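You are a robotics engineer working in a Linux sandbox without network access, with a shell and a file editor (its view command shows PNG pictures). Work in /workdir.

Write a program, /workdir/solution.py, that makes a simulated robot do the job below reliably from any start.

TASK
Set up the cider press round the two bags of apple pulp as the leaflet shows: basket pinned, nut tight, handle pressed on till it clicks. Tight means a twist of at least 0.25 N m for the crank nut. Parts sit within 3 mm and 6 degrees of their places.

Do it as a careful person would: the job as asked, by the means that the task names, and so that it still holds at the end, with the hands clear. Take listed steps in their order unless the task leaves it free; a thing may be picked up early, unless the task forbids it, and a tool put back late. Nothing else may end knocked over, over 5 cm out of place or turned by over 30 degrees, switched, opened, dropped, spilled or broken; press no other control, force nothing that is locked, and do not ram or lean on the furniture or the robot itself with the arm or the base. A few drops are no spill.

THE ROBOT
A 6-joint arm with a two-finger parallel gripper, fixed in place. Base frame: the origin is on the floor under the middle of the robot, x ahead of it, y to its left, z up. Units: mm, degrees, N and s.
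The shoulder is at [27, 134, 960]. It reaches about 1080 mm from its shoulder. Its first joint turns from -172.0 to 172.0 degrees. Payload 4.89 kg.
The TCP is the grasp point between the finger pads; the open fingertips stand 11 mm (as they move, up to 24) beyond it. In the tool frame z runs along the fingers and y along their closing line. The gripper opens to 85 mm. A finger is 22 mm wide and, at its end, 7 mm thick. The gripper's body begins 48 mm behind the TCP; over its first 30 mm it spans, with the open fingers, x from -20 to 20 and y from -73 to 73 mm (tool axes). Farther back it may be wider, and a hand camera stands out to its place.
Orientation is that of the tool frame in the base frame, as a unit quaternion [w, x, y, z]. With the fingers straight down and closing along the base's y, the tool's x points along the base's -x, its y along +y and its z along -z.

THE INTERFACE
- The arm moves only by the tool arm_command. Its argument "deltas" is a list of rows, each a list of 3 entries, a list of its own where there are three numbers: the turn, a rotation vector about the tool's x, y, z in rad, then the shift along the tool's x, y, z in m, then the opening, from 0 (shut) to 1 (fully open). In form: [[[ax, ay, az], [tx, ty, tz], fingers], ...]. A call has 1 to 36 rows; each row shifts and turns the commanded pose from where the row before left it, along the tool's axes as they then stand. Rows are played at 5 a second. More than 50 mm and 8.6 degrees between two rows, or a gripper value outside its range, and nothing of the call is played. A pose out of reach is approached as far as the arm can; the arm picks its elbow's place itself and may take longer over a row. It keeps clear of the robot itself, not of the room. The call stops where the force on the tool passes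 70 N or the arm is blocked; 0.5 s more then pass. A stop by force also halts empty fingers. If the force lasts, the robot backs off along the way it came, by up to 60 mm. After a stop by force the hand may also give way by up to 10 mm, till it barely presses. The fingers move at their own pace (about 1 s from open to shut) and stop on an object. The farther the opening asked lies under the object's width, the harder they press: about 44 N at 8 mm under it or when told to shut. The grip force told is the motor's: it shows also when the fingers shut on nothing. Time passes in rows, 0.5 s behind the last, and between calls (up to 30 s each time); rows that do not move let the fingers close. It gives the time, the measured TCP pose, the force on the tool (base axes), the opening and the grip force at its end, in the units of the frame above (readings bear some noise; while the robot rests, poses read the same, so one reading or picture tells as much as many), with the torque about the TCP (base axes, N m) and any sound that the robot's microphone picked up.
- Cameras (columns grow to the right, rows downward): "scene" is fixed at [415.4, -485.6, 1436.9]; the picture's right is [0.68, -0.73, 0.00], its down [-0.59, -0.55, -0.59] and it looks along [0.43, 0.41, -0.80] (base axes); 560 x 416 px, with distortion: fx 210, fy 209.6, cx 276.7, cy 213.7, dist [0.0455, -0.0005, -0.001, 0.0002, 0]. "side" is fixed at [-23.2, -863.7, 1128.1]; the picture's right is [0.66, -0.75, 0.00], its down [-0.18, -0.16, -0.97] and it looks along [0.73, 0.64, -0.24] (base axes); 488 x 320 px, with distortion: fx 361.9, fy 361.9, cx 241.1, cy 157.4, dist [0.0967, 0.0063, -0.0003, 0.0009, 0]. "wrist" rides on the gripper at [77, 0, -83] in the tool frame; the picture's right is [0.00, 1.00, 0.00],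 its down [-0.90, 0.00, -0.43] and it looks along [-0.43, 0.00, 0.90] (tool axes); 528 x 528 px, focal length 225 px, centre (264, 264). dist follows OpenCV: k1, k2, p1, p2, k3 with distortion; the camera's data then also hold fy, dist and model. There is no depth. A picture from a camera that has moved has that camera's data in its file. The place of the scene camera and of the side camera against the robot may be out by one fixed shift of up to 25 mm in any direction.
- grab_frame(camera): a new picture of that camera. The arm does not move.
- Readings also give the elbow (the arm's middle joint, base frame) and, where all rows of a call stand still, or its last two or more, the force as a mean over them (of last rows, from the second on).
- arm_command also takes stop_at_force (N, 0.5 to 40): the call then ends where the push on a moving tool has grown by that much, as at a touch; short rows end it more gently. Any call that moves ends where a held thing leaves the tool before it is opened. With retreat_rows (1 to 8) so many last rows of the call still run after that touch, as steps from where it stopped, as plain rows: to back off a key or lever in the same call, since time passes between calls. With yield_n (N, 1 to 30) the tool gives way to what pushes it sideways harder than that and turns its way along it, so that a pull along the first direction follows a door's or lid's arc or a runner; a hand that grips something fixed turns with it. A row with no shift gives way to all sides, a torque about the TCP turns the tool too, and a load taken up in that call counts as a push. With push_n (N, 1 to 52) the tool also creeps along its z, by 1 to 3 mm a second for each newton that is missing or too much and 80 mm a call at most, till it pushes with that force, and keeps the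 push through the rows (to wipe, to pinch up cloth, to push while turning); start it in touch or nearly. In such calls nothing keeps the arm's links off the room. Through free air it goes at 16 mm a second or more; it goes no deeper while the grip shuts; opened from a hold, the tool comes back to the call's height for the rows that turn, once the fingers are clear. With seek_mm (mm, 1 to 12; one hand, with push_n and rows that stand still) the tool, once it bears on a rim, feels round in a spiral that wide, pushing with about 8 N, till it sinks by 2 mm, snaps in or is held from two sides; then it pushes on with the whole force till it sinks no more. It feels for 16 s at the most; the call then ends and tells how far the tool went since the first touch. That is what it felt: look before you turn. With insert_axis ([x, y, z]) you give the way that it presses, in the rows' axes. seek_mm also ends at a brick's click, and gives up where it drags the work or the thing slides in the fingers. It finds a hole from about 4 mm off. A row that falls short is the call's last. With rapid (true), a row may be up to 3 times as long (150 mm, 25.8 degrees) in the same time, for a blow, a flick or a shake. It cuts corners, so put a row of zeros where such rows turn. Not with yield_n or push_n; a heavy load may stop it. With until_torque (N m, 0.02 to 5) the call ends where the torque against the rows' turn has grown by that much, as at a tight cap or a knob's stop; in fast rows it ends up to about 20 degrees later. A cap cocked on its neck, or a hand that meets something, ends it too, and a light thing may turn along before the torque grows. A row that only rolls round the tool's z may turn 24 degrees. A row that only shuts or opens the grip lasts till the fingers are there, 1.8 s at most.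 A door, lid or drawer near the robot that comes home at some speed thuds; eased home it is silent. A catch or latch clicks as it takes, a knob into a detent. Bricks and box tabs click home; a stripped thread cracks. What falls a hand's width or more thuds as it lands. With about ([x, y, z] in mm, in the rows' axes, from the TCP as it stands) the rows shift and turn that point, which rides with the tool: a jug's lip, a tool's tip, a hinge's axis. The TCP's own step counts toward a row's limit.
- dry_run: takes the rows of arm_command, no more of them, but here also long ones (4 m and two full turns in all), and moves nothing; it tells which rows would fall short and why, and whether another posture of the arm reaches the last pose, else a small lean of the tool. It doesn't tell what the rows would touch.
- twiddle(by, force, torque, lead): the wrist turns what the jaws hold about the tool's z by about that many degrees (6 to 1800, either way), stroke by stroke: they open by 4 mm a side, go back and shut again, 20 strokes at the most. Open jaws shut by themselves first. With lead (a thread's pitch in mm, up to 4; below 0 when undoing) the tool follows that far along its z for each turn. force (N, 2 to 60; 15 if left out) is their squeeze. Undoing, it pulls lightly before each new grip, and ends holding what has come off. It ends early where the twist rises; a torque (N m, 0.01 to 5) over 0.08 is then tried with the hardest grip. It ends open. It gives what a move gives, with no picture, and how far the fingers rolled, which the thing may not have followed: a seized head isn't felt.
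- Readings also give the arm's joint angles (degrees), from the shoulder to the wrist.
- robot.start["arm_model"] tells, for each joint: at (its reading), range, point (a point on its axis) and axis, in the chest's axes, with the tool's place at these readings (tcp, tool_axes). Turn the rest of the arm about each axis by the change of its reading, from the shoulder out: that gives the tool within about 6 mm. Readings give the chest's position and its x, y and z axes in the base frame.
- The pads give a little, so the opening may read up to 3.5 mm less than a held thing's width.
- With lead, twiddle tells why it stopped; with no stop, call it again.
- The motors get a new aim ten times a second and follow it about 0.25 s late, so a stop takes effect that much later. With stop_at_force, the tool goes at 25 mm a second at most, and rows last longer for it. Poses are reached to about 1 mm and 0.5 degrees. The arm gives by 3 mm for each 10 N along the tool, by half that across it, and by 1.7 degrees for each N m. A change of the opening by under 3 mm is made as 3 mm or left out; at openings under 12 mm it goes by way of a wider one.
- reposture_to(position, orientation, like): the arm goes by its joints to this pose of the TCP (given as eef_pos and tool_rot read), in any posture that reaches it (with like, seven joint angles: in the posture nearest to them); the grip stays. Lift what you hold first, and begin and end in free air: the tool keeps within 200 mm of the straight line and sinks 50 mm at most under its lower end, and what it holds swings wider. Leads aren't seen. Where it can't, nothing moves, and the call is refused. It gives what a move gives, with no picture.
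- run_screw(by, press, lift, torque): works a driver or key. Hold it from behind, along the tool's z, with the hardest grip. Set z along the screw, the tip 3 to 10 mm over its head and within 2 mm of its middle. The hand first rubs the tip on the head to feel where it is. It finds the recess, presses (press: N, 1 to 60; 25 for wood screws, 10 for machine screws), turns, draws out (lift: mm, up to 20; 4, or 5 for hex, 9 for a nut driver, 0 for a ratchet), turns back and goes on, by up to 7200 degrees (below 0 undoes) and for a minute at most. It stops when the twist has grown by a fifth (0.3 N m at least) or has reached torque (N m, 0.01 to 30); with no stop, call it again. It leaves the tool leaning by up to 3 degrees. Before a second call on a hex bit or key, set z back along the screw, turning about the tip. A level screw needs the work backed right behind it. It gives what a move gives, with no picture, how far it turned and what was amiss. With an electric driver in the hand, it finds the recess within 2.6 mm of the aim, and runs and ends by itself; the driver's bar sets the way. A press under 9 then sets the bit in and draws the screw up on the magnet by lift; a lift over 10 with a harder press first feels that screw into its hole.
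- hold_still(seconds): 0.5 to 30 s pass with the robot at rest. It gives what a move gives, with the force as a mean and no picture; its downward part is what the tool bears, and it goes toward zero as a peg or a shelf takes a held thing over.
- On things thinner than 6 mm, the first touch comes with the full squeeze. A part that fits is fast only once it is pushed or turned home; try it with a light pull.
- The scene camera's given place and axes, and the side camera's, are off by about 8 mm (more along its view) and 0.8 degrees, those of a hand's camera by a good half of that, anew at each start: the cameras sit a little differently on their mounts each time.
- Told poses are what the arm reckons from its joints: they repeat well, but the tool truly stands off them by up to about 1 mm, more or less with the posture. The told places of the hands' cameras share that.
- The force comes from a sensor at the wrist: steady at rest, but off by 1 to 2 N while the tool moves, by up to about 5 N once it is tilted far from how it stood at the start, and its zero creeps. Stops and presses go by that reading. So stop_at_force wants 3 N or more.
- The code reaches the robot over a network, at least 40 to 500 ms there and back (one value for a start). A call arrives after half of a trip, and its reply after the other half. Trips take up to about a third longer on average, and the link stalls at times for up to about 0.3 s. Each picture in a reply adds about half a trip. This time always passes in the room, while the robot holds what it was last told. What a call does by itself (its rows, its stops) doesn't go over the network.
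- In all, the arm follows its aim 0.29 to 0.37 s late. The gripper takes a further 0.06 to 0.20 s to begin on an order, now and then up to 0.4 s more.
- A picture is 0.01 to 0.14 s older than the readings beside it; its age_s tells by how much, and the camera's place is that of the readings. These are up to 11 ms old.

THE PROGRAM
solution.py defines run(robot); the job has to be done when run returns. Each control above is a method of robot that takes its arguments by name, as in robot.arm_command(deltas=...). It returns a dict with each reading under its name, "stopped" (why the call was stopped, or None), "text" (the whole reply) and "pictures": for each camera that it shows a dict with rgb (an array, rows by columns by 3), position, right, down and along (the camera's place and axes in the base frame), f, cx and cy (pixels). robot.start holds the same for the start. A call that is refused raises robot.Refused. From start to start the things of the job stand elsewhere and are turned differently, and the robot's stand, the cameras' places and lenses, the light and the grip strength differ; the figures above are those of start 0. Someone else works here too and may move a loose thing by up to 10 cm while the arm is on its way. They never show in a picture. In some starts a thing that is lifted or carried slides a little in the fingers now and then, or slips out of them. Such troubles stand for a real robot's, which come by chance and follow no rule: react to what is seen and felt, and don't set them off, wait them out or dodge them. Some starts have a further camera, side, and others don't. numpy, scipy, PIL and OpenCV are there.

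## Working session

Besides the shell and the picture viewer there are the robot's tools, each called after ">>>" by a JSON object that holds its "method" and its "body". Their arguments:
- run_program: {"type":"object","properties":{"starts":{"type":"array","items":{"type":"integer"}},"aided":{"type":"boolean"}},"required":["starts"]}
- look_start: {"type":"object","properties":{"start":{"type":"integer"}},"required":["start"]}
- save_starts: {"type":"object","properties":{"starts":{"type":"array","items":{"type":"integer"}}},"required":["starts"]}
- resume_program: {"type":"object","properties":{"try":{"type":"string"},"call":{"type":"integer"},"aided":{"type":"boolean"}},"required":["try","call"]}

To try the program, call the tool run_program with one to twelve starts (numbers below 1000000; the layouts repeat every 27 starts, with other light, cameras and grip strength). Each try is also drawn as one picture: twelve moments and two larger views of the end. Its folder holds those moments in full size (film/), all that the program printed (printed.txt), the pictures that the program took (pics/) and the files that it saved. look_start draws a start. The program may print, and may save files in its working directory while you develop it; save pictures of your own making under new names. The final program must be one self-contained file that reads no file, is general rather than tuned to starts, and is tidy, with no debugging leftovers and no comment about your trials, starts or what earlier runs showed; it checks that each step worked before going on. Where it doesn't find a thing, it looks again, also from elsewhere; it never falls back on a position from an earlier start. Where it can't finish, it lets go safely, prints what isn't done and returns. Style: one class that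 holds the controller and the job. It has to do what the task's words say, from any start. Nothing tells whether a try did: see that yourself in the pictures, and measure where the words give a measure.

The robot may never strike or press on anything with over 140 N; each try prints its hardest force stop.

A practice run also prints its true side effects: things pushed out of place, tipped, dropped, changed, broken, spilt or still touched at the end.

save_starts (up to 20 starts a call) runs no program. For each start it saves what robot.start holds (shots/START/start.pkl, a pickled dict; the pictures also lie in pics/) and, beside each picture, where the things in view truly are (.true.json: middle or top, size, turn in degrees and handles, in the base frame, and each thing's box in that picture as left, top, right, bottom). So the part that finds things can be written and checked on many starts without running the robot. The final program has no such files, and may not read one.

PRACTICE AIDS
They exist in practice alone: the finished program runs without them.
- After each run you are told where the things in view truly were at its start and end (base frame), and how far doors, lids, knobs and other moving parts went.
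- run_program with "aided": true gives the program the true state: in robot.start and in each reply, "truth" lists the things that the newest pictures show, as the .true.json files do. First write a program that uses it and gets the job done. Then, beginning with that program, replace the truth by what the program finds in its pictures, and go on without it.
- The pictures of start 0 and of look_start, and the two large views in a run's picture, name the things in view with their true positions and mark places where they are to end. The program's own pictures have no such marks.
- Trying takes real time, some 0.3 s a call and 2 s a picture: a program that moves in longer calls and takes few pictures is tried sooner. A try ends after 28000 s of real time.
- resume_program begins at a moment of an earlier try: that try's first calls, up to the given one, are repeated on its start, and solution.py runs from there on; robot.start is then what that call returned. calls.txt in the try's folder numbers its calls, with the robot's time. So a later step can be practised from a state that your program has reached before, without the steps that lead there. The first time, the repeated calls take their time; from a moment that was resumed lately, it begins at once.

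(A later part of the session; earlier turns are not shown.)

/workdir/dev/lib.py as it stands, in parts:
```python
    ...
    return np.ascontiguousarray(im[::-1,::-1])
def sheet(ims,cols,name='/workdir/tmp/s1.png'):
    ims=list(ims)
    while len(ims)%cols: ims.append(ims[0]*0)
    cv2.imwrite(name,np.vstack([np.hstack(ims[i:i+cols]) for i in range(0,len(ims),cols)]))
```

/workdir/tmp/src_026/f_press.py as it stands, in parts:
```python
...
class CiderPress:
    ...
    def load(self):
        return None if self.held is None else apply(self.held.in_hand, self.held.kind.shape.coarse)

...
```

View /workdir/runs/026_start122/film.png

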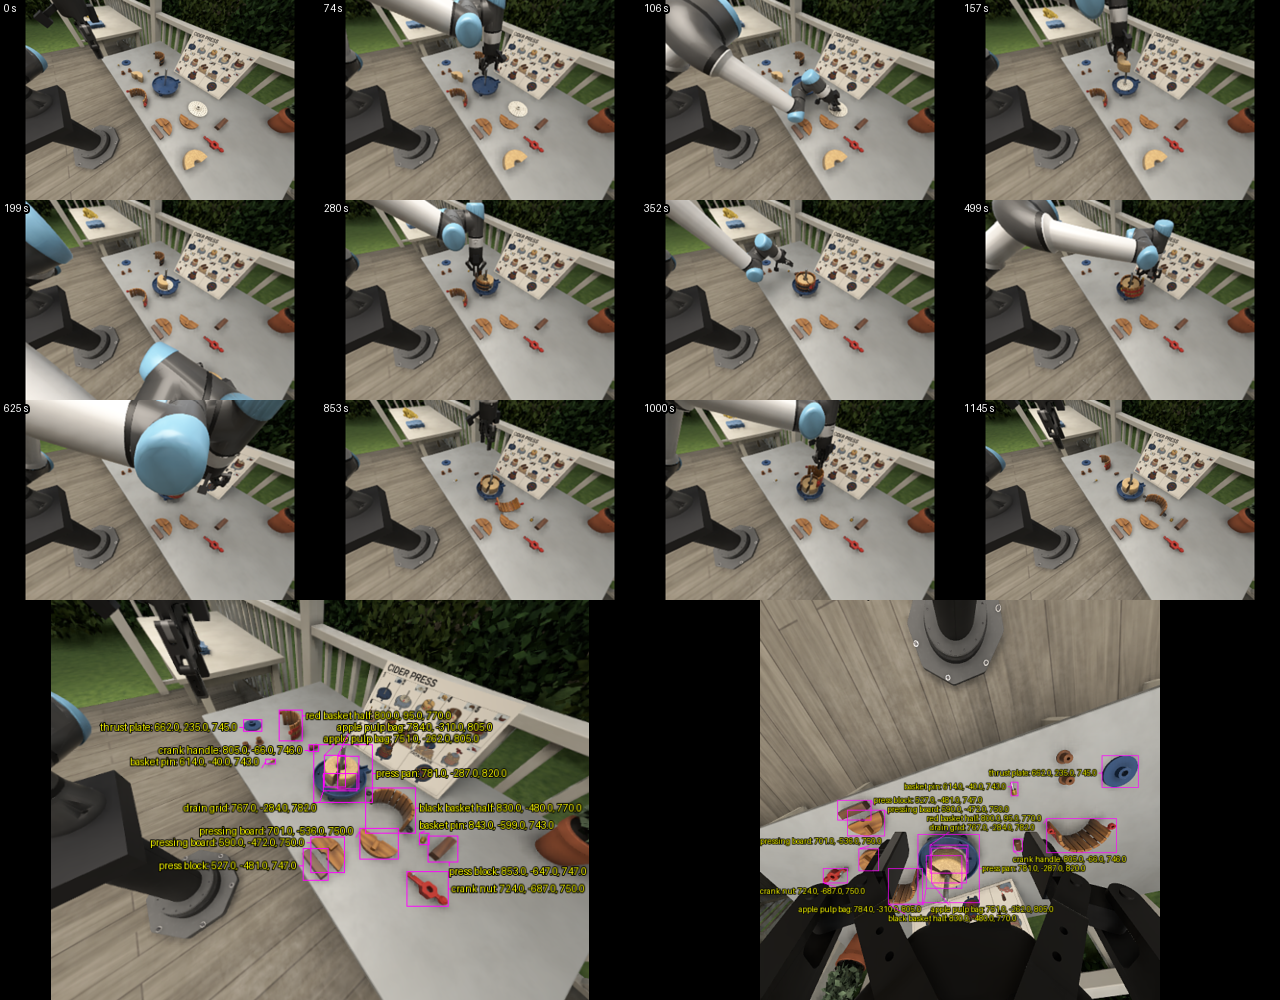

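```bash
cd /workdir && ls runs/026_start122/pics | grep png | tr '\n' ' ' | cut -c1-2500; echo; awk '{printf "%s:%s%s ", $1, $2, ($4=="grab_frame"?"P":"")}' runs/026_start122/calls.txt | cut -c1-2600; cat runs/026_start122/pics/002_wrist.json; ls runs | grep -E "start(14|41|68|95)$"; cat dev/show.py
```

```text
000_scene.png 000_side.png 000_wrist.png 002_wrist.png 005_wrist.png 007_wrist.png 010_wrist.png 012_wrist.png 015_wrist.png 017_wrist.png 020_wrist.png 022_wrist.png 025_wrist.png 027_wrist.png 030_wrist.png 032_wrist.png 035_wrist.png 037_wrist.png 040_wrist.png 043_wrist.png 048_wrist.png 051_wrist.png 054_wrist.png 063_wrist.png 065_wrist.png 070_wrist.png 074_wrist.png 076_wrist.png 080_wrist.png 084_wrist.png 091_wrist.png 093_wrist.png 096_wrist.png 098_wrist.png 100_wrist.png 105_wrist.png 108_wrist.png 111_wrist.png 114_wrist.png 118_wrist.png 123_wrist.png 132_wrist.png 134_wrist.png 138_wrist.png 142_wrist.png 144_wrist.png 148_wrist.png 151_wrist.png 156_wrist.png 159_wrist.png 163_wrist.png 166_wrist.png 169_wrist.png 172_wrist.png 175_wrist.png 183_wrist.png 186_wrist.png 190_wrist.png 193_wrist.png 195_wrist.png 203_wrist.png 210_wrist.png 214_wrist.png 218_wrist.png 220_wrist.png 228_wrist.png 235_wrist.png 237_wrist.png 240_wrist.png 242_wrist.png 244_wrist.png 246_wrist.png 249_wrist.png 251_wrist.png 254_wrist.png 256_wrist.png 258_wrist.png 262_wrist.png 264_wrist.png 266_wrist.png 269_wrist.png 271_wrist.png 273_wrist.png 275_wrist.png 278_wrist.png 280_wrist.png 282_wrist.png 284_wrist.png 286_wrist.png 288_wrist.png 290_wrist.png 292_wrist.png 295_wrist.png 297_wrist.png 299_wrist.png 301_wrist.png 303_wrist.png 306_wrist.png 308_wrist.png 310_wrist.png 312_wrist.png 314_wrist.png 316_wrist.png 318_wrist.png 320_wrist.png 323_wrist.png 325_wrist.png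 327_wrist.png 329_wrist.png 331_wrist.png 333_wrist.png 335_wrist.png 337_wrist.png 340_wrist.png 342_wrist.png 344_wrist.png 346_wrist.png 348_wrist.png 350_wrist.png 352_wrist.png 354_wrist.png 356_wrist.png 359_wrist.png 361_wrist.png 365_wrist.png 368_wrist.png 370_wrist.png 379_wrist.png 383_wrist.png 386_wrist.png 388_wrist.png 391_wrist.png 400_wrist.png 402_wrist.png 404_wrist.png 406_wrist.png 408_wrist.png 410_wrist.png 413_wrist.png 415_wrist.png 417_wrist.png 419_wrist.png 421_wrist.png 423_wrist.png 426_wrist.png 430_wrist.png 433_wrist.png 435_wrist.png 443_wrist.png 445_wrist.png 447_wrist.png 452_wrist.png 455_wrist.png 458_wrist.png 462_wrist.png 466_wrist.png 470_wrist.png 474_wrist.png 478_wrist.png 482_wrist.png 484_wrist.png 489_wrist.png 493_wrist.png 497_wrist.png 504_wrist.png 513_wrist.png 515_wrist.png 517_wrist.png 520_wrist.png 522_wrist.png 524_wrist.png 526_wrist.png 528_wrist.png 530_wrist.png 532_wrist.png 534_wrist.png 536_wrist.png 538_wrist.png 542_wrist

1:4.2 2:4.7P 3:9.5 4:9.9P 5:12.5 6:13.0P 7:15.8 8:16.2P 9:19.0 10:19.4P 11:22.4 12:22.9P 13:26.1 14:26.5P 15:29.2 16:29.6P 17:32.0 18:32.4P 19:35.1 20:35.5P 21:38.7 22:39.1P 23:73.9 24:74.4P 25:78.0 26:78.4P 27:81.7 28:82.0P 29:85.4 30:85.8P 31:88.9 32:89.3P 33:98.8 34:99.2P 35:101.4 36:103.0 37:105.6 38:106.0P 39:108.0 40:109.6 41:110.0P 42:114.6 43:115.0P 44:116.6 45:124.7 46:126.1 47:128.1 48:130.6 49:132.7 50:133.1P 51:138.0 52:138.3P 53:140.2 54:141.7 55:144.3 56:144.8P 57:147.1 58:148.8 59:149.2P 60:155.2 61:155.6P 62:157.3 63:163.5 64:163.9P 65:165.5 66:167.9 67:168.4P 68:170.0 69:172.0 70:174.3 71:175.7 72:177.5 73:177.9P 74:183.6 75:184.0P 76:187.6 77:188.1P 78:190.8 79:191.2P 80:195.1 81:195.5P 82:197.3 83:198.9 84:201.5 85:201.9P 86:204.2 87:205.9 88:206.3P 89:213.1 90:213.5P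 91:215.2 92:220.1 93:220.5P 94:222.2 95:224.5 96:225.0P 97:226.6 98:228.7 99:231.0 100:232.5 101:232.9P 102:237.3 103:240.3 104:244.1 105:246.3 106:248.1 107:250.1 108:250.5P 109:255.2 110:255.6P 111:257.8 112:259.5 113:262.1 114:262.5P 115:264.3 116:265.9 117:266.3P 118:274.4 119:274.8P 120:276.5 121:280.1 122:280.5P 123:282.2 124:284.4 125:284.8P 126:287.0 127:289.0 128:290.7 129:292.9 130:293.4P 131:298.1 132:298.5P 133:300.7 134:302.3 135:304.9 136:305.2P 137:307.0 138:308.6 139:309.0P 140:313.9 141:314.3P 142:316.0 143:320.0 144:320.4P 145:322.1 146:324.6 147:325.0P 148:326.6 149:328.0 150:329.4 151:331.4 152:333.1 153:335.3 154:335.7P 155:352.3 156:352.8P 157:355.0 158:356.6 159:359.2 160:359.6P 161:361.4 162:363.0 163:363.4P 164:369.5 165:369.9P 166:371.6 167:374.6 168:376.1 169:378.1 170:379.8 171:381.8 172:382.2P 173:385.6 174:388.5 175:390.3 176:392.7 177:404.4 178:404.8P 179:407.1 180:408.6 181:411.3 182:411.7P 183:413.5 184:415.1 185:415.5P 186:422.5 187:422.9P 188:424.6 189:427.4 190:429.1 191:431.1 192:432.8 193:435.6 194:437.3P 195:441.7 196:443.7 197:447.2 198:449.1 199:451.2 200:455.1 201:455.5P 202:457.9 203:458.3P 204:474.1 205:474.5P 206:480.5 207:480.9P 208:483.5 209:483.9P 210:498.8 211:499.2P 212:503.8 213:504.2P 214:507.0 215:507.4P 216:512.2 217:513.6 218:514.0P 219:517.3 220:517.7P 221:521.4 222:521.8P 223:525.2 224:526.6 225:527.1P 226:530.2 227:530.6P 228:537.1 229:537.5P 230:540.7 231:542.1 232:542.5P 233:545.9 234:546.3P 235:550.0 236:550.4P 237:553.6 238:554.0P 239:562.7 240:563.1P 241:565.5 242:565.9P 243:568.5 244:568.9P 245:571.7 246:572.1P 247:574.9 248:575.3P 249:578.1 250:578.5P 251:586.2 252:586.6P 253:590.1 254:590.5P 255:593.0 256:593.4P 257:608.4 258:608.8P 259:613.4 260:613.9P 261:616.5 262:616.9P 263:621.7 264:622.1P 265:625.4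 26
{"position": [460.2, -335.9, 1212.6], "right": [0.6406, 0.7679, 0.0011], "down": [0.692, -0.5779, 0.4326], "along": [0.3328, -0.2764, -0.9016], "f": 225.4, "cx": 264.0, "cy": 264.0, "age_s": 0.045}010_start41
011_start41
012_start41
013_start41
014_start41
015_start41
021_start68
# usage: show.py RUN pic[:kind] ...   overlays of the believed poses on the pictures
exec(open('/workdir/dev/lib.py').read())
def load(run):
    r=pickle.load(open(f'/workdir/runs/{run}/rec.pkl','rb')); return r
def pic_of(r,k):
    s=r['shots'][k]; return make_picture(r['log'][s['call']][2]['pictures']['wrist'],s['opening'],s['mount'])
if __name__=='__main__':
    r=load(sys.argv[1]); ims=[]; size=int(os.environ.get('S',420))
    for a in sys.argv[2:]:
        k,_,kind=a.partition(':'); s=r['shots'][int(k)]; pic=pic_of(r,int(k))
        st=[(n,p) for n,p in (s.get('after') or s['things'] or r['things']) if p is not None and n!='leaflet']
        c=None
        if kind:
            tool=pic.told@inv(CAMERA); c=min((i for i,(n,p) in enumerate(st) if n.startswith(kind)),key=lambda i:distance(st[i][1],tool))
        im=overlay(pic,[(SH[n],p) for n,p in st],c,size); cv2.putText(im,a,(4,16),0,.55,(0,0,255),2); ims.append(im)
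    sheet(ims,min(len(ims),int(os.environ.get('C',3))))
```

```bash
cd /workdir && cat > dev/sheet.py <<'EOF'
# usage: sheet.py RUN list | sheet.py RUN k k k ...   (k = number of the picture in time order)
import sys, glob, json, os, numpy as np, cv2
d = '/workdir/runs/' + sys.argv[1]
calls = [l.split() for l in open(d + '/calls.txt') if 'grab_frame' in l]
files = sorted(glob.glob(d + '/pics/*_wrist.png'))[1:]
if sys.argv[2] == 'list':
    for k, (c, f) in enumerate(zip(calls, files)):
        if int(sys.argv[3]) <= k <= int(sys.argv[4]):
            j = json.load(open(f[:-3] + 'json')); R = np.array([j['right'], j['down'], j['along']]).T
            C = np.array([[0, -0.9029, -0.4298], [1, 0, 0], [0, -0.4298, 0.9029]]); T = R @ C.T
            print(k, 'call', c[0], c[1], 'tcp', (j['position'] - T @ (76.8, 0, -82.8)).round(), 'z', T[:, 2].round(2))
else:
    S, C = int(os.environ.get('S', 400)), int(os.environ.get('C', 4)); ims = []
    for k in map(int, sys.argv[2:]):
        im = cv2.resize(cv2.imread(files[k]), (S, S), interpolation=cv2.INTER_AREA if S < 528 else cv2.INTER_CUBIC)
        cv2.putText(im, f'{k} {calls[k][1]}s', (4, 16), 0, .55, (0, 0, 255), 2); ims.append(im)
    ims += [ims[0] * 0] * (-len(ims) % C)
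    cv2.imwrite('/workdir/tmp/s1.png', np.vstack([np.hstack(ims[i:i + C]) for i in range(0, len(ims), C)]))
EOF
python3 dev/sheet.py 026_start122 list 50 72; python3 dev/sheet.py 026_start122 52 53 54 55 56 57 58 59 60 61 62 63
```

```text
50 call 144 320.4 tcp [ 825. -251.  871.] z [-0. -0. -1.]
51 call 147 325.0 tcp [ 825. -251.  857.] z [-0. -0. -1.]
52 call 154 335.7 tcp [ 825. -250.  903.] z [-0. -0. -1.]
53 call 156 352.8 tcp [758.   1. 817.] z [ 0.59  0.24 -0.77]
54 call 160 359.6 tcp [758.   2. 762.] z [ 0.6   0.24 -0.77]
55 call 163 363.4 tcp [758.   2. 777.] z [ 0.59  0.24 -0.77]
56 call 165 369.9 tcp [ 739. -334.  883.] z [ 0.18  0.74 -0.65]
57 call 172 382.2 tcp [ 738. -334.  894.] z [ 0.18  0.74 -0.65]
58 call 178 404.8 tcp [588. 237. 818.] z [-0.09 -0.41 -0.91]
59 call 182 411.7 tcp [588. 236. 763.] z [-0.09 -0.41 -0.91]
60 call 185 415.5 tcp [588. 236. 778.] z [-0.09 -0.41 -0.91]
61 call 187 422.9 tcp [ 782. -134.  879.] z [ 0.02 -0.91 -0.42]
62 call 194 437.3 tcp [ 861. -253.  826.] z [-0.08 -0.99 -0.13]
63 call 201 455.5 tcp [ 674. -212. 1025.] z [ 0. -0. -1.]
64 call 203 458.3 tcp [ 777.  -63. 1025.] z [-0.   -0.01 -1.  ]
65 call 205 474.5 tcp [ 898. -385.  820.] z [ 0.25 -0.08 -0.97]
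66 call 207 480.9 tcp [ 762. -464. 1026.] z [ 0.   -0.01 -1.  ]
67 call 209 483.9 tcp [ 869. -286. 1026.] z [ 0. -0. -1.]
68 call 211 499.2 tcp [ 876. -320.  828.] z [ 0. -0. -1.]
69 call 213 504.2 tcp [ 726. -389. 1026.] z [-0.   -0.01 -1.  ]
70 call 215 507.4 tcp [ 868. -236. 1026.] z [ 0. -0. -1.]
71 call 218 514.0 tcp [ 823. -414. 1033.] z [-0.01 -0.09 -1.  ]
72 call 220 517.7 tcp [ 700. -435.  974.] z [ 0.3   0.17 -0.94]
```

View /workdir/tmp/s1.png

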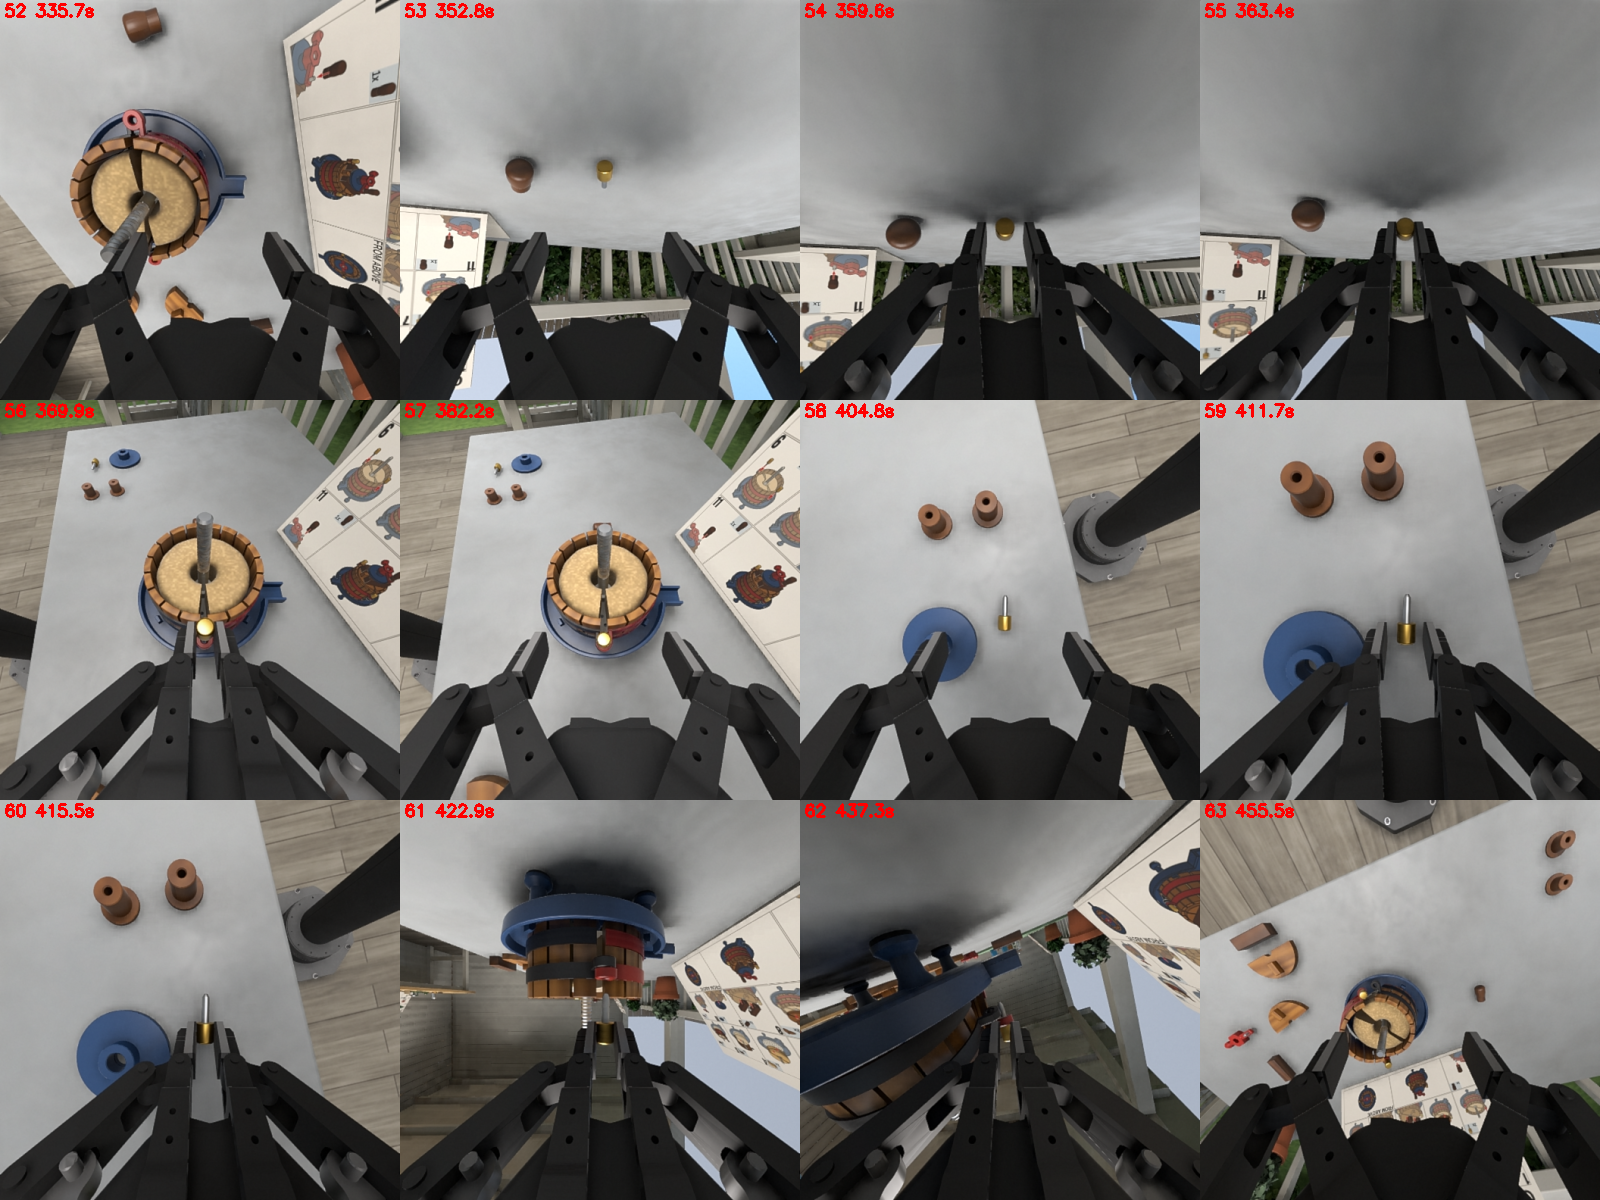

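```bash
cd /workdir && sed -n '186,200p' runs/026_start122/calls.txt && cat > solution.py <<'EOF'
def run(robot):
    print(robot.start["text"])
    for j in robot.start.get("arm_model", {}).items() if isinstance(robot.start.get("arm_model"), dict) else []:
        print(j)
EOF
python3 - <<'EOF'
import pickle
s=pickle.load(open('/workdir/shots/14/start.pkl','rb')); print(s['arm_model'])
EOF
```

```text
186 422.5 s arm_command
187 422.9 s grab_frame
188 424.6 s arm_command
189 427.4 s arm_command
190 429.1 s arm_command
191 431.1 s arm_command
192 432.8 s arm_command
193 435.6 s arm_command
194 437.3 s grab_frame
195 441.7 s arm_command
196 443.7 s arm_command
197 447.2 s arm_command
198 449.1 s arm_command
199 451.2 s arm_command
200 455.1 s arm_command
{'at': [-11.06, 0.37, 0.0, 103.98, 104.35, 90.0, -11.04], 'range': [[-170.0, 170.0], [-95.0, 112.0], [0.0, 0.0], [2.0, 164.0], [-66.0, 273.0], [-170.0, 170.0], [-175.0, 175.0]], 'point': [[60.0, 0.0, 0.0], [86.5, 135.4, 0.0], [86.5, 135.4, 0.0], [64.0, 6.3, 425.0], [436.7, -66.5, 327.8], [461.1, 58.1, 327.8], [559.2, 38.9, 227.8]], 'axis': [[0.0, 0.0, 1.0], [0.1919, 0.9814, 0.0], [0.0, 0.0, 0.0], [0.1919, 0.9814, 0.0], [-0.1919, -0.9814, 0.0], [-0.9814, 0.1919, 0.0], [0.0, -0.0001, -1.0]], 'slides': [False, False, False, False, False, False, False], 'tcp': [559.2, 38.9, 85.8], 'tool_axes': [[-1.0, 0.0004, 0.0], [0.0004, 1.0, -0.0001], [0.0, -0.0001, -1.0]]}
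```

>>> {"method": "resume_program", "body": {"try": "026_start122", "call": 193, "aided": true}}

```text
start 122: the program ran to its end; ended at 437 s after 0 calls; force stops 1, the hardest at 488 N; side effects: none; picture: runs/027_start122/film.png
truly, at the start (base frame, mm): press pan middle [775.0, -239.0, 820.0], turned 76.0 degrees; drain grid middle [827.0, -501.0, 746.0], turned 80.0 degrees; apple pulp bag middle [656.0, -28.0, 761.0], turned -69.0 degrees; apple pulp bag middle [590.0, -671.0, 761.0], turned -10.0 degrees; black basket half middle [940.0, 76.0, 770.0], turned -104.0 degrees; red basket half middle [561.0, -227.0, 770.0], turned -75.0 degrees; basket pin middle [780.0, 10.0, 743.0], turned -67.0 degrees; basket pin middle [582.0, 216.0, 743.0], turned 165.0 degrees; pressing board middle [590.0, -472.0, 750.0], turned -84.0 degrees; pressing board middle [700.0, -535.0, 750.0], turned 107.0 degrees; press block middle [527.0, -481.0, 747.0], turned 3.0 degrees; press block middle [853.0, -647.0, 747.0], turned 92.0 degrees; thrust plate middle [662.0, 235.0, 745.0], turned -170.0 degrees; crank nut middle [724.0, -687.0, 750.0], turned 101.0 degrees; crank handle middle [805.0, -66.0, 746.0], turned 0.0 degrees
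truly, at the end (base frame, mm): press pan middle [781.0, -287.0, 820.0], turned 76.0 degrees; drain grid middle [767.0, -284.0, 782.0], turned 73.0 degrees; apple pulp bag middle [751.0, -261.0, 805.0], turned 31.0 degrees; apple pulp bag middle [785.0, -314.0, 805.0], turned -142.0 degrees; black basket half middle [772.0, -257.0, 810.0], turned -12.0 degrees; red basket half middle [768.0, -339.0, 816.0], turned 175.0 degrees; basket pin middle [689.0, -297.0, 819.0], turned 93.0 degrees; basket pin middle [853.0, -311.0, 828.0], turned -85.0 degrees; pressing board middle [590.0, -472.0, 750.0], turned -84.0 degrees; pressing board middle [700.0, -535.0, 750.0], turned 107.0 degrees; press block middle [527.0, -481.0, 747.0], turned 3.0 degrees; press block middle [853.0, -647.0, 747.0], turned 92.0 degrees; thrust plate middle [662.0, 235.0, 745.0], turned -170.0 degrees; crank nut middle [724.0, -687.0, 750.0], turned 101.0 degrees; crank handle middle [805.0, -66.0, 746.0], turned 0.0 degrees; leaflet middle [1072.0, -313.0, 868.0], turned -83.0 degrees
time: 435.6
eef_pos: [848.5, -229.0, 852.4]
tool_rot: [0.536, 0.649, 0.373, -0.391]
contact_force: [33.1, -44.9, 77.3]
mean force: [2.17, -4.92, -7.63]
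wrist_torque: [4.65, 2.07, 0.64]
opening: 7.0
finger_force: 0.0
joint angles: [-8.9, 72.2, 0.0, 56.5, 149.5, 172.5, 92.9]
elbow: [460.9, -55.9, 1089.8]
joints allow a turn about the tool's z of: [0.0, 0.0]
chest position: [-0.4, 1.8, 960.1]
chest axes: [[1.0, 0.0002, 0.0005], [-0.0002, 1.0, -0.0021], [-0.0005, 0.0021, 1.0]]
stops so far: 1, the hardest at 488 N
stopped in row 1: the force on the tool passed its limit at 488 N (the readings are from after the stop); the commanded pose is now the measured one
('at', [-39.72, -11.58, 0.0, 112.5, 100.95, 90.02, -39.75])
('range', [[-170.0, 170.0], [-95.0, 112.0], [0.0, 0.0], [2.0, 164.0], [-66.0, 273.0], [-170.0, 170.0], [-175.0, 175.0]])
('point', [[60.0, 0.0, 0.0], [148.2, 106.1, 0.0], [148.2, 106.1, 0.0], [-1.1, 59.9, 416.4], [294.9, -186.1, 342.1], [376.1, -88.4, 342.1], [453.0, -152.3, 242.2]])
('axis', [[0.0, 0.0, 1.0], [0.639, 0.7692, 0.0], [0.0, 0.0, 0.0], [0.639, 0.7692, 0.0], [-0.639, -0.7692, 0.0], [-0.7692, 0.639, -0.0005], [0.0002, -0.0006, -1.0]])
('slides', [False, False, False, False, False, False, False])
('tcp', [453.0, -152.4, 100.1])
('tool_axes', [[-1.0, -0.0006, -0.0002], [-0.0006, 1.0, -0.0006], [0.0002, -0.0006, -1.0]])
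```

```bash
cd /workdir && cat > solution.py <<'EOF'
def run(robot):
    print(robot.start["text"])
    for row in ([[0, 0, 0], [0, 0, 0], 1.0], [[0, 0, 0], [0, 0, 0], 0.25]):
        print(robot.dry_run(deltas=[row])["text"])
EOF
```

```text
(no output)
```

>>> {"method": "resume_program", "body": {"try": "026_start122", "call": 192, "aided": true}}

```text
start 122: the program ran to its end; ended at 434 s after 2 calls; force stops 0; side effects: none; picture: runs/028_start122/film.png
truly, at the start (base frame, mm): press pan middle [775.0, -239.0, 820.0], turned 76.0 degrees; drain grid middle [827.0, -501.0, 746.0], turned 80.0 degrees; apple pulp bag middle [656.0, -28.0, 761.0], turned -69.0 degrees; apple pulp bag middle [590.0, -671.0, 761.0], turned -10.0 degrees; black basket half middle [940.0, 76.0, 770.0], turned -104.0 degrees; red basket half middle [561.0, -227.0, 770.0], turned -75.0 degrees; basket pin middle [780.0, 10.0, 743.0], turned -67.0 degrees; basket pin middle [582.0, 216.0, 743.0], turned 165.0 degrees; pressing board middle [590.0, -472.0, 750.0], turned -84.0 degrees; pressing board middle [700.0, -535.0, 750.0], turned 107.0 degrees; press block middle [527.0, -481.0, 747.0], turned 3.0 degrees; press block middle [853.0, -647.0, 747.0], turned 92.0 degrees; thrust plate middle [662.0, 235.0, 745.0], turned -170.0 degrees; crank nut middle [724.0, -687.0, 750.0], turned 101.0 degrees; crank handle middle [805.0, -66.0, 746.0], turned 0.0 degrees
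truly, at the end (base frame, mm): press pan middle [775.0, -239.0, 820.0], turned 76.0 degrees; drain grid middle [763.0, -235.0, 782.0], turned 96.0 degrees; apple pulp bag middle [734.0, -229.0, 805.0], turned 76.0 degrees; apple pulp bag middle [791.0, -243.0, 805.0], turned -104.0 degrees; black basket half middle [733.0, -228.0, 806.0], turned 76.0 degrees; red basket half middle [793.0, -243.0, 806.0], turned -104.0 degrees; basket pin middle [743.0, -315.0, 823.0], turned 166.0 degrees; basket pin middle [783.0, -156.0, 823.0], turned 6.0 degrees; pressing board middle [590.0, -472.0, 750.0], turned -84.0 degrees; pressing board middle [700.0, -535.0, 750.0], turned 107.0 degrees; press block middle [527.0, -481.0, 747.0], turned 3.0 degrees; press block middle [853.0, -647.0, 747.0], turned 92.0 degrees; thrust plate middle [662.0, 235.0, 745.0], turned -170.0 degrees; crank nut middle [724.0, -687.0, 750.0], turned 101.0 degrees; crank handle middle [805.0, -66.0, 746.0], turned 0.0 degrees; leaflet middle [1072.0, -313.0, 868.0], turned -83.0 degrees
time: 432.8
eef_pos: [783.2, -135.5, 892.1]
tool_rot: [0.381, 0.594, 0.599, -0.379]
contact_force: [-1.7, 0.4, 3.0]
wrist_torque: [0.36, -0.07, 0.2]
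opening: 20.7
finger_force: 0.1
joint angles: [-4.0, 49.2, 0.0, 82.3, 140.8, 154.7, 79.6]
elbow: [381.1, -14.9, 1238.0]
joints allow a turn about the tool's z of: [90.0, -250.0]
chest position: [-0.1, 0.0, 959.9]
chest axes: [[1.0, 0.0, 0.0], [0.0, 1.0, 0.0], [0.0, 0.0, 1.0]]
every row is in reach
every row is in reach
```

```bash
cd /workdir && cat > solution.py <<'EOF'
import numpy as np
from scipy.spatial.transform import Rotation
def show(tag, r):
    print(tag, r["eef_pos"], "F", r["contact_force"], "T", r["wrist_torque"], "o", r["opening"], "q", r["joint angles"], r["stopped"] or "", *r["text"].split("chest axes")[-1].split("\n")[1:])
def run(robot):
    w, x, y, z = robot.start["tool_rot"]; R = Rotation.from_quat([x, y, z, w]).as_matrix()
    up = (R.T @ np.array([0, 0, 0.025])).tolist()
    show("up", robot.arm_command(deltas=[[[0, 0, 0], up, 20.7 / 85]] * 7))
    for o in (30, 40, 50, 58, 66, 72, 78, 85):
        r = robot.arm_command(deltas=[[[0, 0, 0], [0, 0, 0], o / 85]])
        show(o, r)
        if o in (30, 66, 85) or r["stopped"]:
            robot.grab_frame(camera="scene"); robot.grab_frame(camera="side")
        if r["stopped"]: break
EOF
```

```text
(no output)
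```

>>> {"method": "resume_program", "body": {"try": "026_start122", "call": 192, "aided": true}}

```text
start 122: the program ran to its end; ended at 447 s after 10 calls; force stops 1, the hardest at 224 N; side effects: none; picture: runs/029_start122/film.png
truly, at the start (base frame, mm): press pan middle [775.0, -239.0, 820.0], turned 76.0 degrees; drain grid middle [827.0, -501.0, 746.0], turned 80.0 degrees; apple pulp bag middle [656.0, -28.0, 761.0], turned -69.0 degrees; apple pulp bag middle [590.0, -671.0, 761.0], turned -10.0 degrees; black basket half middle [940.0, 76.0, 770.0], turned -104.0 degrees; red basket half middle [561.0, -227.0, 770.0], turned -75.0 degrees; basket pin middle [780.0, 10.0, 743.0], turned -67.0 degrees; basket pin middle [582.0, 216.0, 743.0], turned 165.0 degrees; pressing board middle [590.0, -472.0, 750.0], turned -84.0 degrees; pressing board middle [700.0, -535.0, 750.0], turned 107.0 degrees; press block middle [527.0, -481.0, 747.0], turned 3.0 degrees; press block middle [853.0, -647.0, 747.0], turned 92.0 degrees; thrust plate middle [662.0, 235.0, 745.0], turned -170.0 degrees; crank nut middle [724.0, -687.0, 750.0], turned 101.0 degrees; crank handle middle [805.0, -66.0, 746.0], turned 0.0 degrees
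truly, at the end (base frame, mm): press pan middle [775.0, -239.0, 820.0], turned 76.0 degrees; drain grid middle [763.0, -235.0, 782.0], turned 96.0 degrees; apple pulp bag middle [734.0, -229.0, 805.0], turned 76.0 degrees; apple pulp bag middle [791.0, -243.0, 805.0], turned -104.0 degrees; black basket half middle [733.0, -228.0, 806.0], turned 76.0 degrees; red basket half middle [793.0, -243.0, 806.0], turned -104.0 degrees; basket pin middle [743.0, -315.0, 823.0], turned 166.0 degrees; basket pin middle [783.0, -156.0, 823.0], turned 6.0 degrees; pressing board middle [590.0, -472.0, 750.0], turned -84.0 degrees; pressing board middle [700.0, -535.0, 750.0], turned 107.0 degrees; press block middle [527.0, -481.0, 747.0], turned 3.0 degrees; press block middle [853.0, -647.0, 747.0], turned 92.0 degrees; thrust plate middle [662.0, 235.0, 745.0], turned -170.0 degrees; crank nut middle [724.0, -687.0, 750.0], turned 101.0 degrees; crank handle middle [805.0, -66.0, 746.0], turned 0.0 degrees; leaflet middle [1072.0, -313.0, 868.0], turned -83.0 degrees
up [783.3, -134.6, 1067.5] F [-2.1, 0.2, 3.0] T [0.35, -0.09, 0.24] o 20.7 q [-3.9, 36.5, 0.0, 75.7, 121.3, 154.6, 79.8] 
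30 [783.4, -134.6, 1067.3] F [-1.9, 0.0, 2.5] T [0.32, -0.07, 0.22] o 29.6 q [-3.9, 36.5, 0.0, 75.7, 121.4, 154.7, 79.8] 
40 [783.4, -134.6, 1067.3] F [-2.0, -0.1, 2.5] T [0.32, -0.08, 0.24] o 39.8 q [-3.9, 36.5, 0.0, 75.7, 121.4, 154.7, 79.8] 
50 [783.4, -134.6, 1067.3] F [-1.8, -0.1, 2.7] T [0.34, -0.07, 0.22] o 49.5 q [-3.9, 36.5, 0.0, 75.7, 121.4, 154.7, 79.8] 
58 [784.6, -136.8, 1064.2] F [8.6, -6.4, -24.3] T [-1.2, -1.54, -0.03] o 56.9 q [-4.0, 36.9, 0.0, 76.3, 123.9, 155.2, 79.5] 
66 [827.7, -198.7, 926.9] F [49.9, -84.3, -23.9] T [-2.8, -2.22, 0.69] o 22.6 q [-6.8, 62.8, 0.0, 66.3, 159.0, 172.1, 74.5] stopped in row 1: the force on the tool passed its limit at 224 N (the readings are from after the stop); the commanded pose is now the measured one stops so far: 1, the hardest at 224 N stopped in row 1: the force on the tool passed its limit at 224 N (the readings are from after the stop); the commanded pose is now the measured one
```

```bash
cd /workdir && ls && wc -l src/* && cat src/e_reach.py
```

```text
__pycache__
dev
pics
runs
shots
solution.py
src
start0
tmp
   196 src/a_geometry.py
   169 src/b_kit.py
   179 src/c_vision.py
   237 src/d_search.py
   197 src/e_reach.py
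   449 src/f_press.py
   588 src/g_handle.py
  2015 total


# ---------------------------------------------------------------- reach and room

SHOULDER = np.array([60.0, 0.0, 960.0])  # where the first two axes meet
STRETCH, ROLL = 812.0, 170.0
TIGHT, NEAR, CLEAR, WIDE = 1, 5, 8, 13  # margins round things in a height map


def wrist(position, z):
    """For a TCP position and tool direction: the wrist's centre, its middle axis, the arm plane's normal,
    and how far the two long links are stretched."""
    centre = position - 242 * z
    x, y, height = centre - SHOULDER
    first = math.atan2(y, x) - math.asin(134 / max(math.hypot(x, y), 134))
    c, s = math.cos(first), math.sin(first)
    axis = np.array([-z[2] * c, -z[2] * s, z[0] * c + z[1] * s])
    axis /= math.sqrt(axis @ axis)
    stretch = math.hypot((x - 100 * axis[0]) * c + (y - 100 * axis[1]) * s, height - 100 * axis[2])
    return centre, axis, np.array([-s, c, 0]), stretch


def roll_of(tool):
    axis = wrist(tool[:3, 3], tool[:3, 2])[1]
    return math.degrees(math.atan2(axis @ tool[:3, 1], -axis @ tool[:3, 0]))


def strain(tool):
    """What a pose costs in lean and in nearness to the arm's limits; infinite where it can't be had."""
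    if tool[2, 2] > -0.4:
        return np.inf
    stretch, roll = wrist(tool[:3, 3], tool[:3, 2])[3], abs(roll_of(tool))
    if not 200 < stretch < STRETCH or roll > ROLL:
        return np.inf
    return 3 * (1 + tool[2, 2]) + (max(0, stretch - 770) / 35) ** 2 + (roll / 250) ** 2 + max(0, roll - 155) / 10


def stance(tool):
    """A pose as bearing, radius, height, outward and sideways tilt, and the last joint's angle."""
    x, y, _ = tool[:3, 3] - SHOULDER
    bearing = heading((x, y))
    return np.r_[bearing, math.hypot(x, y), tool[2, 3], (turn("z", -bearing) @ tool)[:2, 2], roll_of(tool)]


def posture(bearing, radius, height, out, side, roll):
    """The pose of a stance."""
    swing = turn("z", bearing)
    position = apply(swing, (radius, 0, height)) + SHOULDER * (1, 1, 0)
    z = apply(swing, (out, side, -math.sqrt(1 - out * out - side * side)))
    x = -wrist(position, z)[1]
    return frame(np.array([x, np.cross(z, x), z]).T, position) @ turn("z", roll)


def within_reach(way):
    """A stance, drawn in toward the robot till the arm reaches it."""
    way = np.array(way, float)
    while way[1] > 300 and wrist(*posture(*way)[:3, [3, 2]].T)[3] > STRETCH - 2:
        way[1] -= 3
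    return way


@lru_cache(None)
def hand_points(opening):
    """Surface points of the fingers, as far out as they come when they shut, and of the housing."""
    pads = [box(-11, 11, s * opening / 2, s * (opening / 2 + 7),
                fingertip(opening) - 38, fingertip(max(0, opening - 12)) - 0.3)
            for s in (-1, 1)]
    return np.vstack([skin(pads, 2.2), skin(finger_solids(opening)[2:], 6)]), skin(housing_solids(), 9)


BALL = unit([(math.cos(a), math.sin(a), z) for a in np.arange(10) * np.pi / 5 for z in (0, -0.8)] + [(0, 0, -1)])


def arm_points(tool):
    """Points on the underside of the wrist and of the forearm's outer part."""
    centre, axis, normal, _ = wrist(tool[:3, 3], tool[:3, 2])
    fore = centre - 100 * axis - 127 * normal
    corners = np.array([centre + 80 * tool[:3, 2], centre, centre - 100 * axis, fore, fore + 0.4 * (SHOULDER - fore)])
    along = np.linspace(0, 4, 25)
    middles = np.array([np.interp(along, range(5), c) for c in corners.T]).T
    return (middles[:, None] + 52 * BALL).reshape(-1, 3)


def height_map(scene, table, fence=np.array([[0, 0, -1.0]])):
    """The things' tops on a 1 mm grid, widened by each of the margins, and the lines that bound the known ground."""
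    points = np.vstack([apply(pose, shape.fine) for shape, pose in scene])
    corner = points[:, :2].min(0) - 20
    cells = np.round(points[:, :2] - corner).astype(int)
    top, levels = np.full(cells.max(0) + 20, table, np.float32), {}
    np.maximum.at(top, tuple(cells.T), points[:, 2].astype(np.float32))
    for margin in range(1, WIDE + 1):
        top = cv2.dilate(top, cv2.getStructuringElement(cv2.MORPH_CROSS if margin % 2 else cv2.MORPH_RECT, (3, 3)))
        if margin in (TIGHT, NEAR, CLEAR, WIDE):
            levels[margin] = top
    return SimpleNamespace(corner=corner - 0.5, levels=levels, last=np.array(top.shape) - 1, fence=fence, efforts={})


def intrusion(heights, margin, points):
    """How far the points would have to rise to be above everything."""
    i, j = np.clip((points[:, :2] - heights.corner).astype(int), 0, heights.last).T
    return float(np.max(heights.levels[margin][i, j] - points[:, 2]))


def headroom(tool, opening, heights, load=None):
    """How far the tool has to rise for the hand, its load (points in the tool's frame) and the arm to travel freely."""
    points = np.vstack(hand_points(round(opening)) + (() if load is None else (load,)))
    return 14 + max(intrusion(heights, CLEAR, apply(tool, points)), intrusion(heights, WIDE, arm_points(tool)) - 8)


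def effort(tool, opening, heights, load=None):
    """What it costs to bring the hand straight down to a pose; infinite if it would touch something."""
    key = (opening, *np.round(tool[:3, 1:] * (30, 30, 2)).ravel())
    if key not in heights.efforts:
        heights.efforts[key] = strain(tool)
        if np.isfinite(heights.efforts[key]):
            heights.efforts[key] += crowding(tool, opening, heights)
        if np.isfinite(heights.efforts[key]):
            heights.efforts[key] += 0.3 * strain(raised(tool, max(20, headroom(tool, opening, heights, load))))
    return heights.efforts[key]


def crowding(tool, opening, heights):
    """What it costs that the hand and the arm come near things; infinite where they would touch."""
    fingers, housing = (apply(tool, points) for points in hand_points(round(opening)))
    if intrusion(heights, TIGHT, fingers) > -0.3 or intrusion(heights, NEAR, housing) > -4:
        return np.inf
    links = arm_points(tool)
    arm = intrusion(heights, WIDE, links)
    if arm > -3:
        return np.inf
    astray = np.max(links[:150, :2] @ heights.fence[:, :2].T + heights.fence[:, 2])
    return (0.7 * (intrusion(heights, NEAR, fingers) > 0) + 0.3 * (intrusion(heights, WIDE, fingers) > 0)
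            + 0.7 * (intrusion(heights, WIDE, housing) > -10) + 0.7 * (arm > -20) + max(0, astray - 100) / 60)


def route(start, goal, opening, heights, load):
    """Poses from start to goal round the robot's axis, lifted over what is in the way. A load is kept low."""
    a, b = stance(start), stance(goal)
    span = np.abs(b - a) / (500 / max(a[1], b[1]), 10, np.inf, 0.035, 0.035, 4)
    way = np.linspace(a, b, int(span.max()) + 2)
    need = np.full(len(way), max(a[2], b[2]) if load is None else min(a[2], b[2]))
    for _ in range(3):
        need = np.maximum(need, [w[2] + headroom(posture(*w), opening, heights, load) for w in way])
        wide = maximum_filter1d(need, 5)
        way[:, 2] = np.minimum(np.maximum.accumulate(wide), np.maximum.accumulate(wide[::-1])[::-1])
        drawn = np.array([within_reach(w) for w in way])
        if np.array_equal(drawn, way):
            break
        way = drawn
    dense = [start]
    for pose in [posture(*w) for w in way] + [goal]:
        rise = pose[2, 3] - dense[-1][2, 3]
        corner = raised(dense[-1], rise) if rise > 0 else raised(pose, -rise)
        if abs(rise) > 8 and np.isfinite(strain(corner)):
            dense += between(dense[-1], corner, 8, 3.5)
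        dense += between(dense[-1], pose, 8, 3.5)
    poses = [start]
    for pose, beyond in zip(dense[1:], dense[2:]):
        if distance(poses[-1], beyond) > (40 if load is None else 28) or angle_between(poses[-1], beyond) > 8:
            poses.append(pose)
    return poses[1:] + [goal]


def grasps(kind, pose, table, makeshift=False, skews=(0,)):
    """The ways to take a thing that lies so: the tool's pose in its frame, its own in the tool's when held,
    width, opening and cost. A skewed grasp turns the thing on the table as the fingers shut."""
    own, found = height_map([(kind.shape, pose)], table), []
    for at, across, width, depth, cost in kind.grips[0] + (kind.grips[1] if makeshift else []):
        at, across = apply(pose, at), pose[:3, :3] @ across
        slope = abs(across[2])
        depth = min(depth, at[2] - table - 1.4 - slope * (width / 2 + 7))
        if slope > (0.7 if makeshift else 0.12) or depth < 1:
            continue
        down = unit(across * across[2] - (0, 0, 1))
        for y, lean, skew in product((across, -across), range(-60, 61, 5), skews):
            square = frame(np.array([np.cross(y, down), y, down]).T) @ turn("y", -lean)
            square[:3, 3] = at - square[:3, :3] @ pad_contact(lean, depth, width)
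            tool = shift(*at) @ turn("z", skew) @ shift(*-at) @ square
            for spare, extra in ((14, 0), (8, 0.5)) if slope < 0.3 else ((24, 0), (16, 0.5)):
                opening = min(85, width + spare + abs(skew))
                fingers, housing = (apply(tool, points) for points in hand_points(round(opening)))
                if intrusion(own, TIGHT, fingers) < -0.3 and intrusion(own, NEAR, housing) < -4:
                    found.append(SimpleNamespace(tool=inv(pose) @ tool, in_hand=inv(square) @ pose, width=width,
                                                 opening=opening, cost=cost + extra + 3 * slope + abs(skew) / 12))
    return found


def squared(offset):
    """What is left of a thing's offset in the tool's frame once the pads have centred and squared it."""
    return shift(offset[0, 3], 0, offset[2, 3]) @ turn("y", heading(offset[[2, 0], 2]))


def pad_contact(lean, depth, width):
    """The middle of the level line across a leaning pad that lies so far above its lowest corner."""
    s, c = abs(math.sin(math.radians(lean))), math.cos(math.radians(lean))
    back, aside = (0, 11 - depth / s) if depth < 22 * s else ((depth - 22 * s) / c, -11)
    return np.array([math.copysign((11 + aside) / 2, lean), 0, fingertip(width) - (depth / c + back) / 2])
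```

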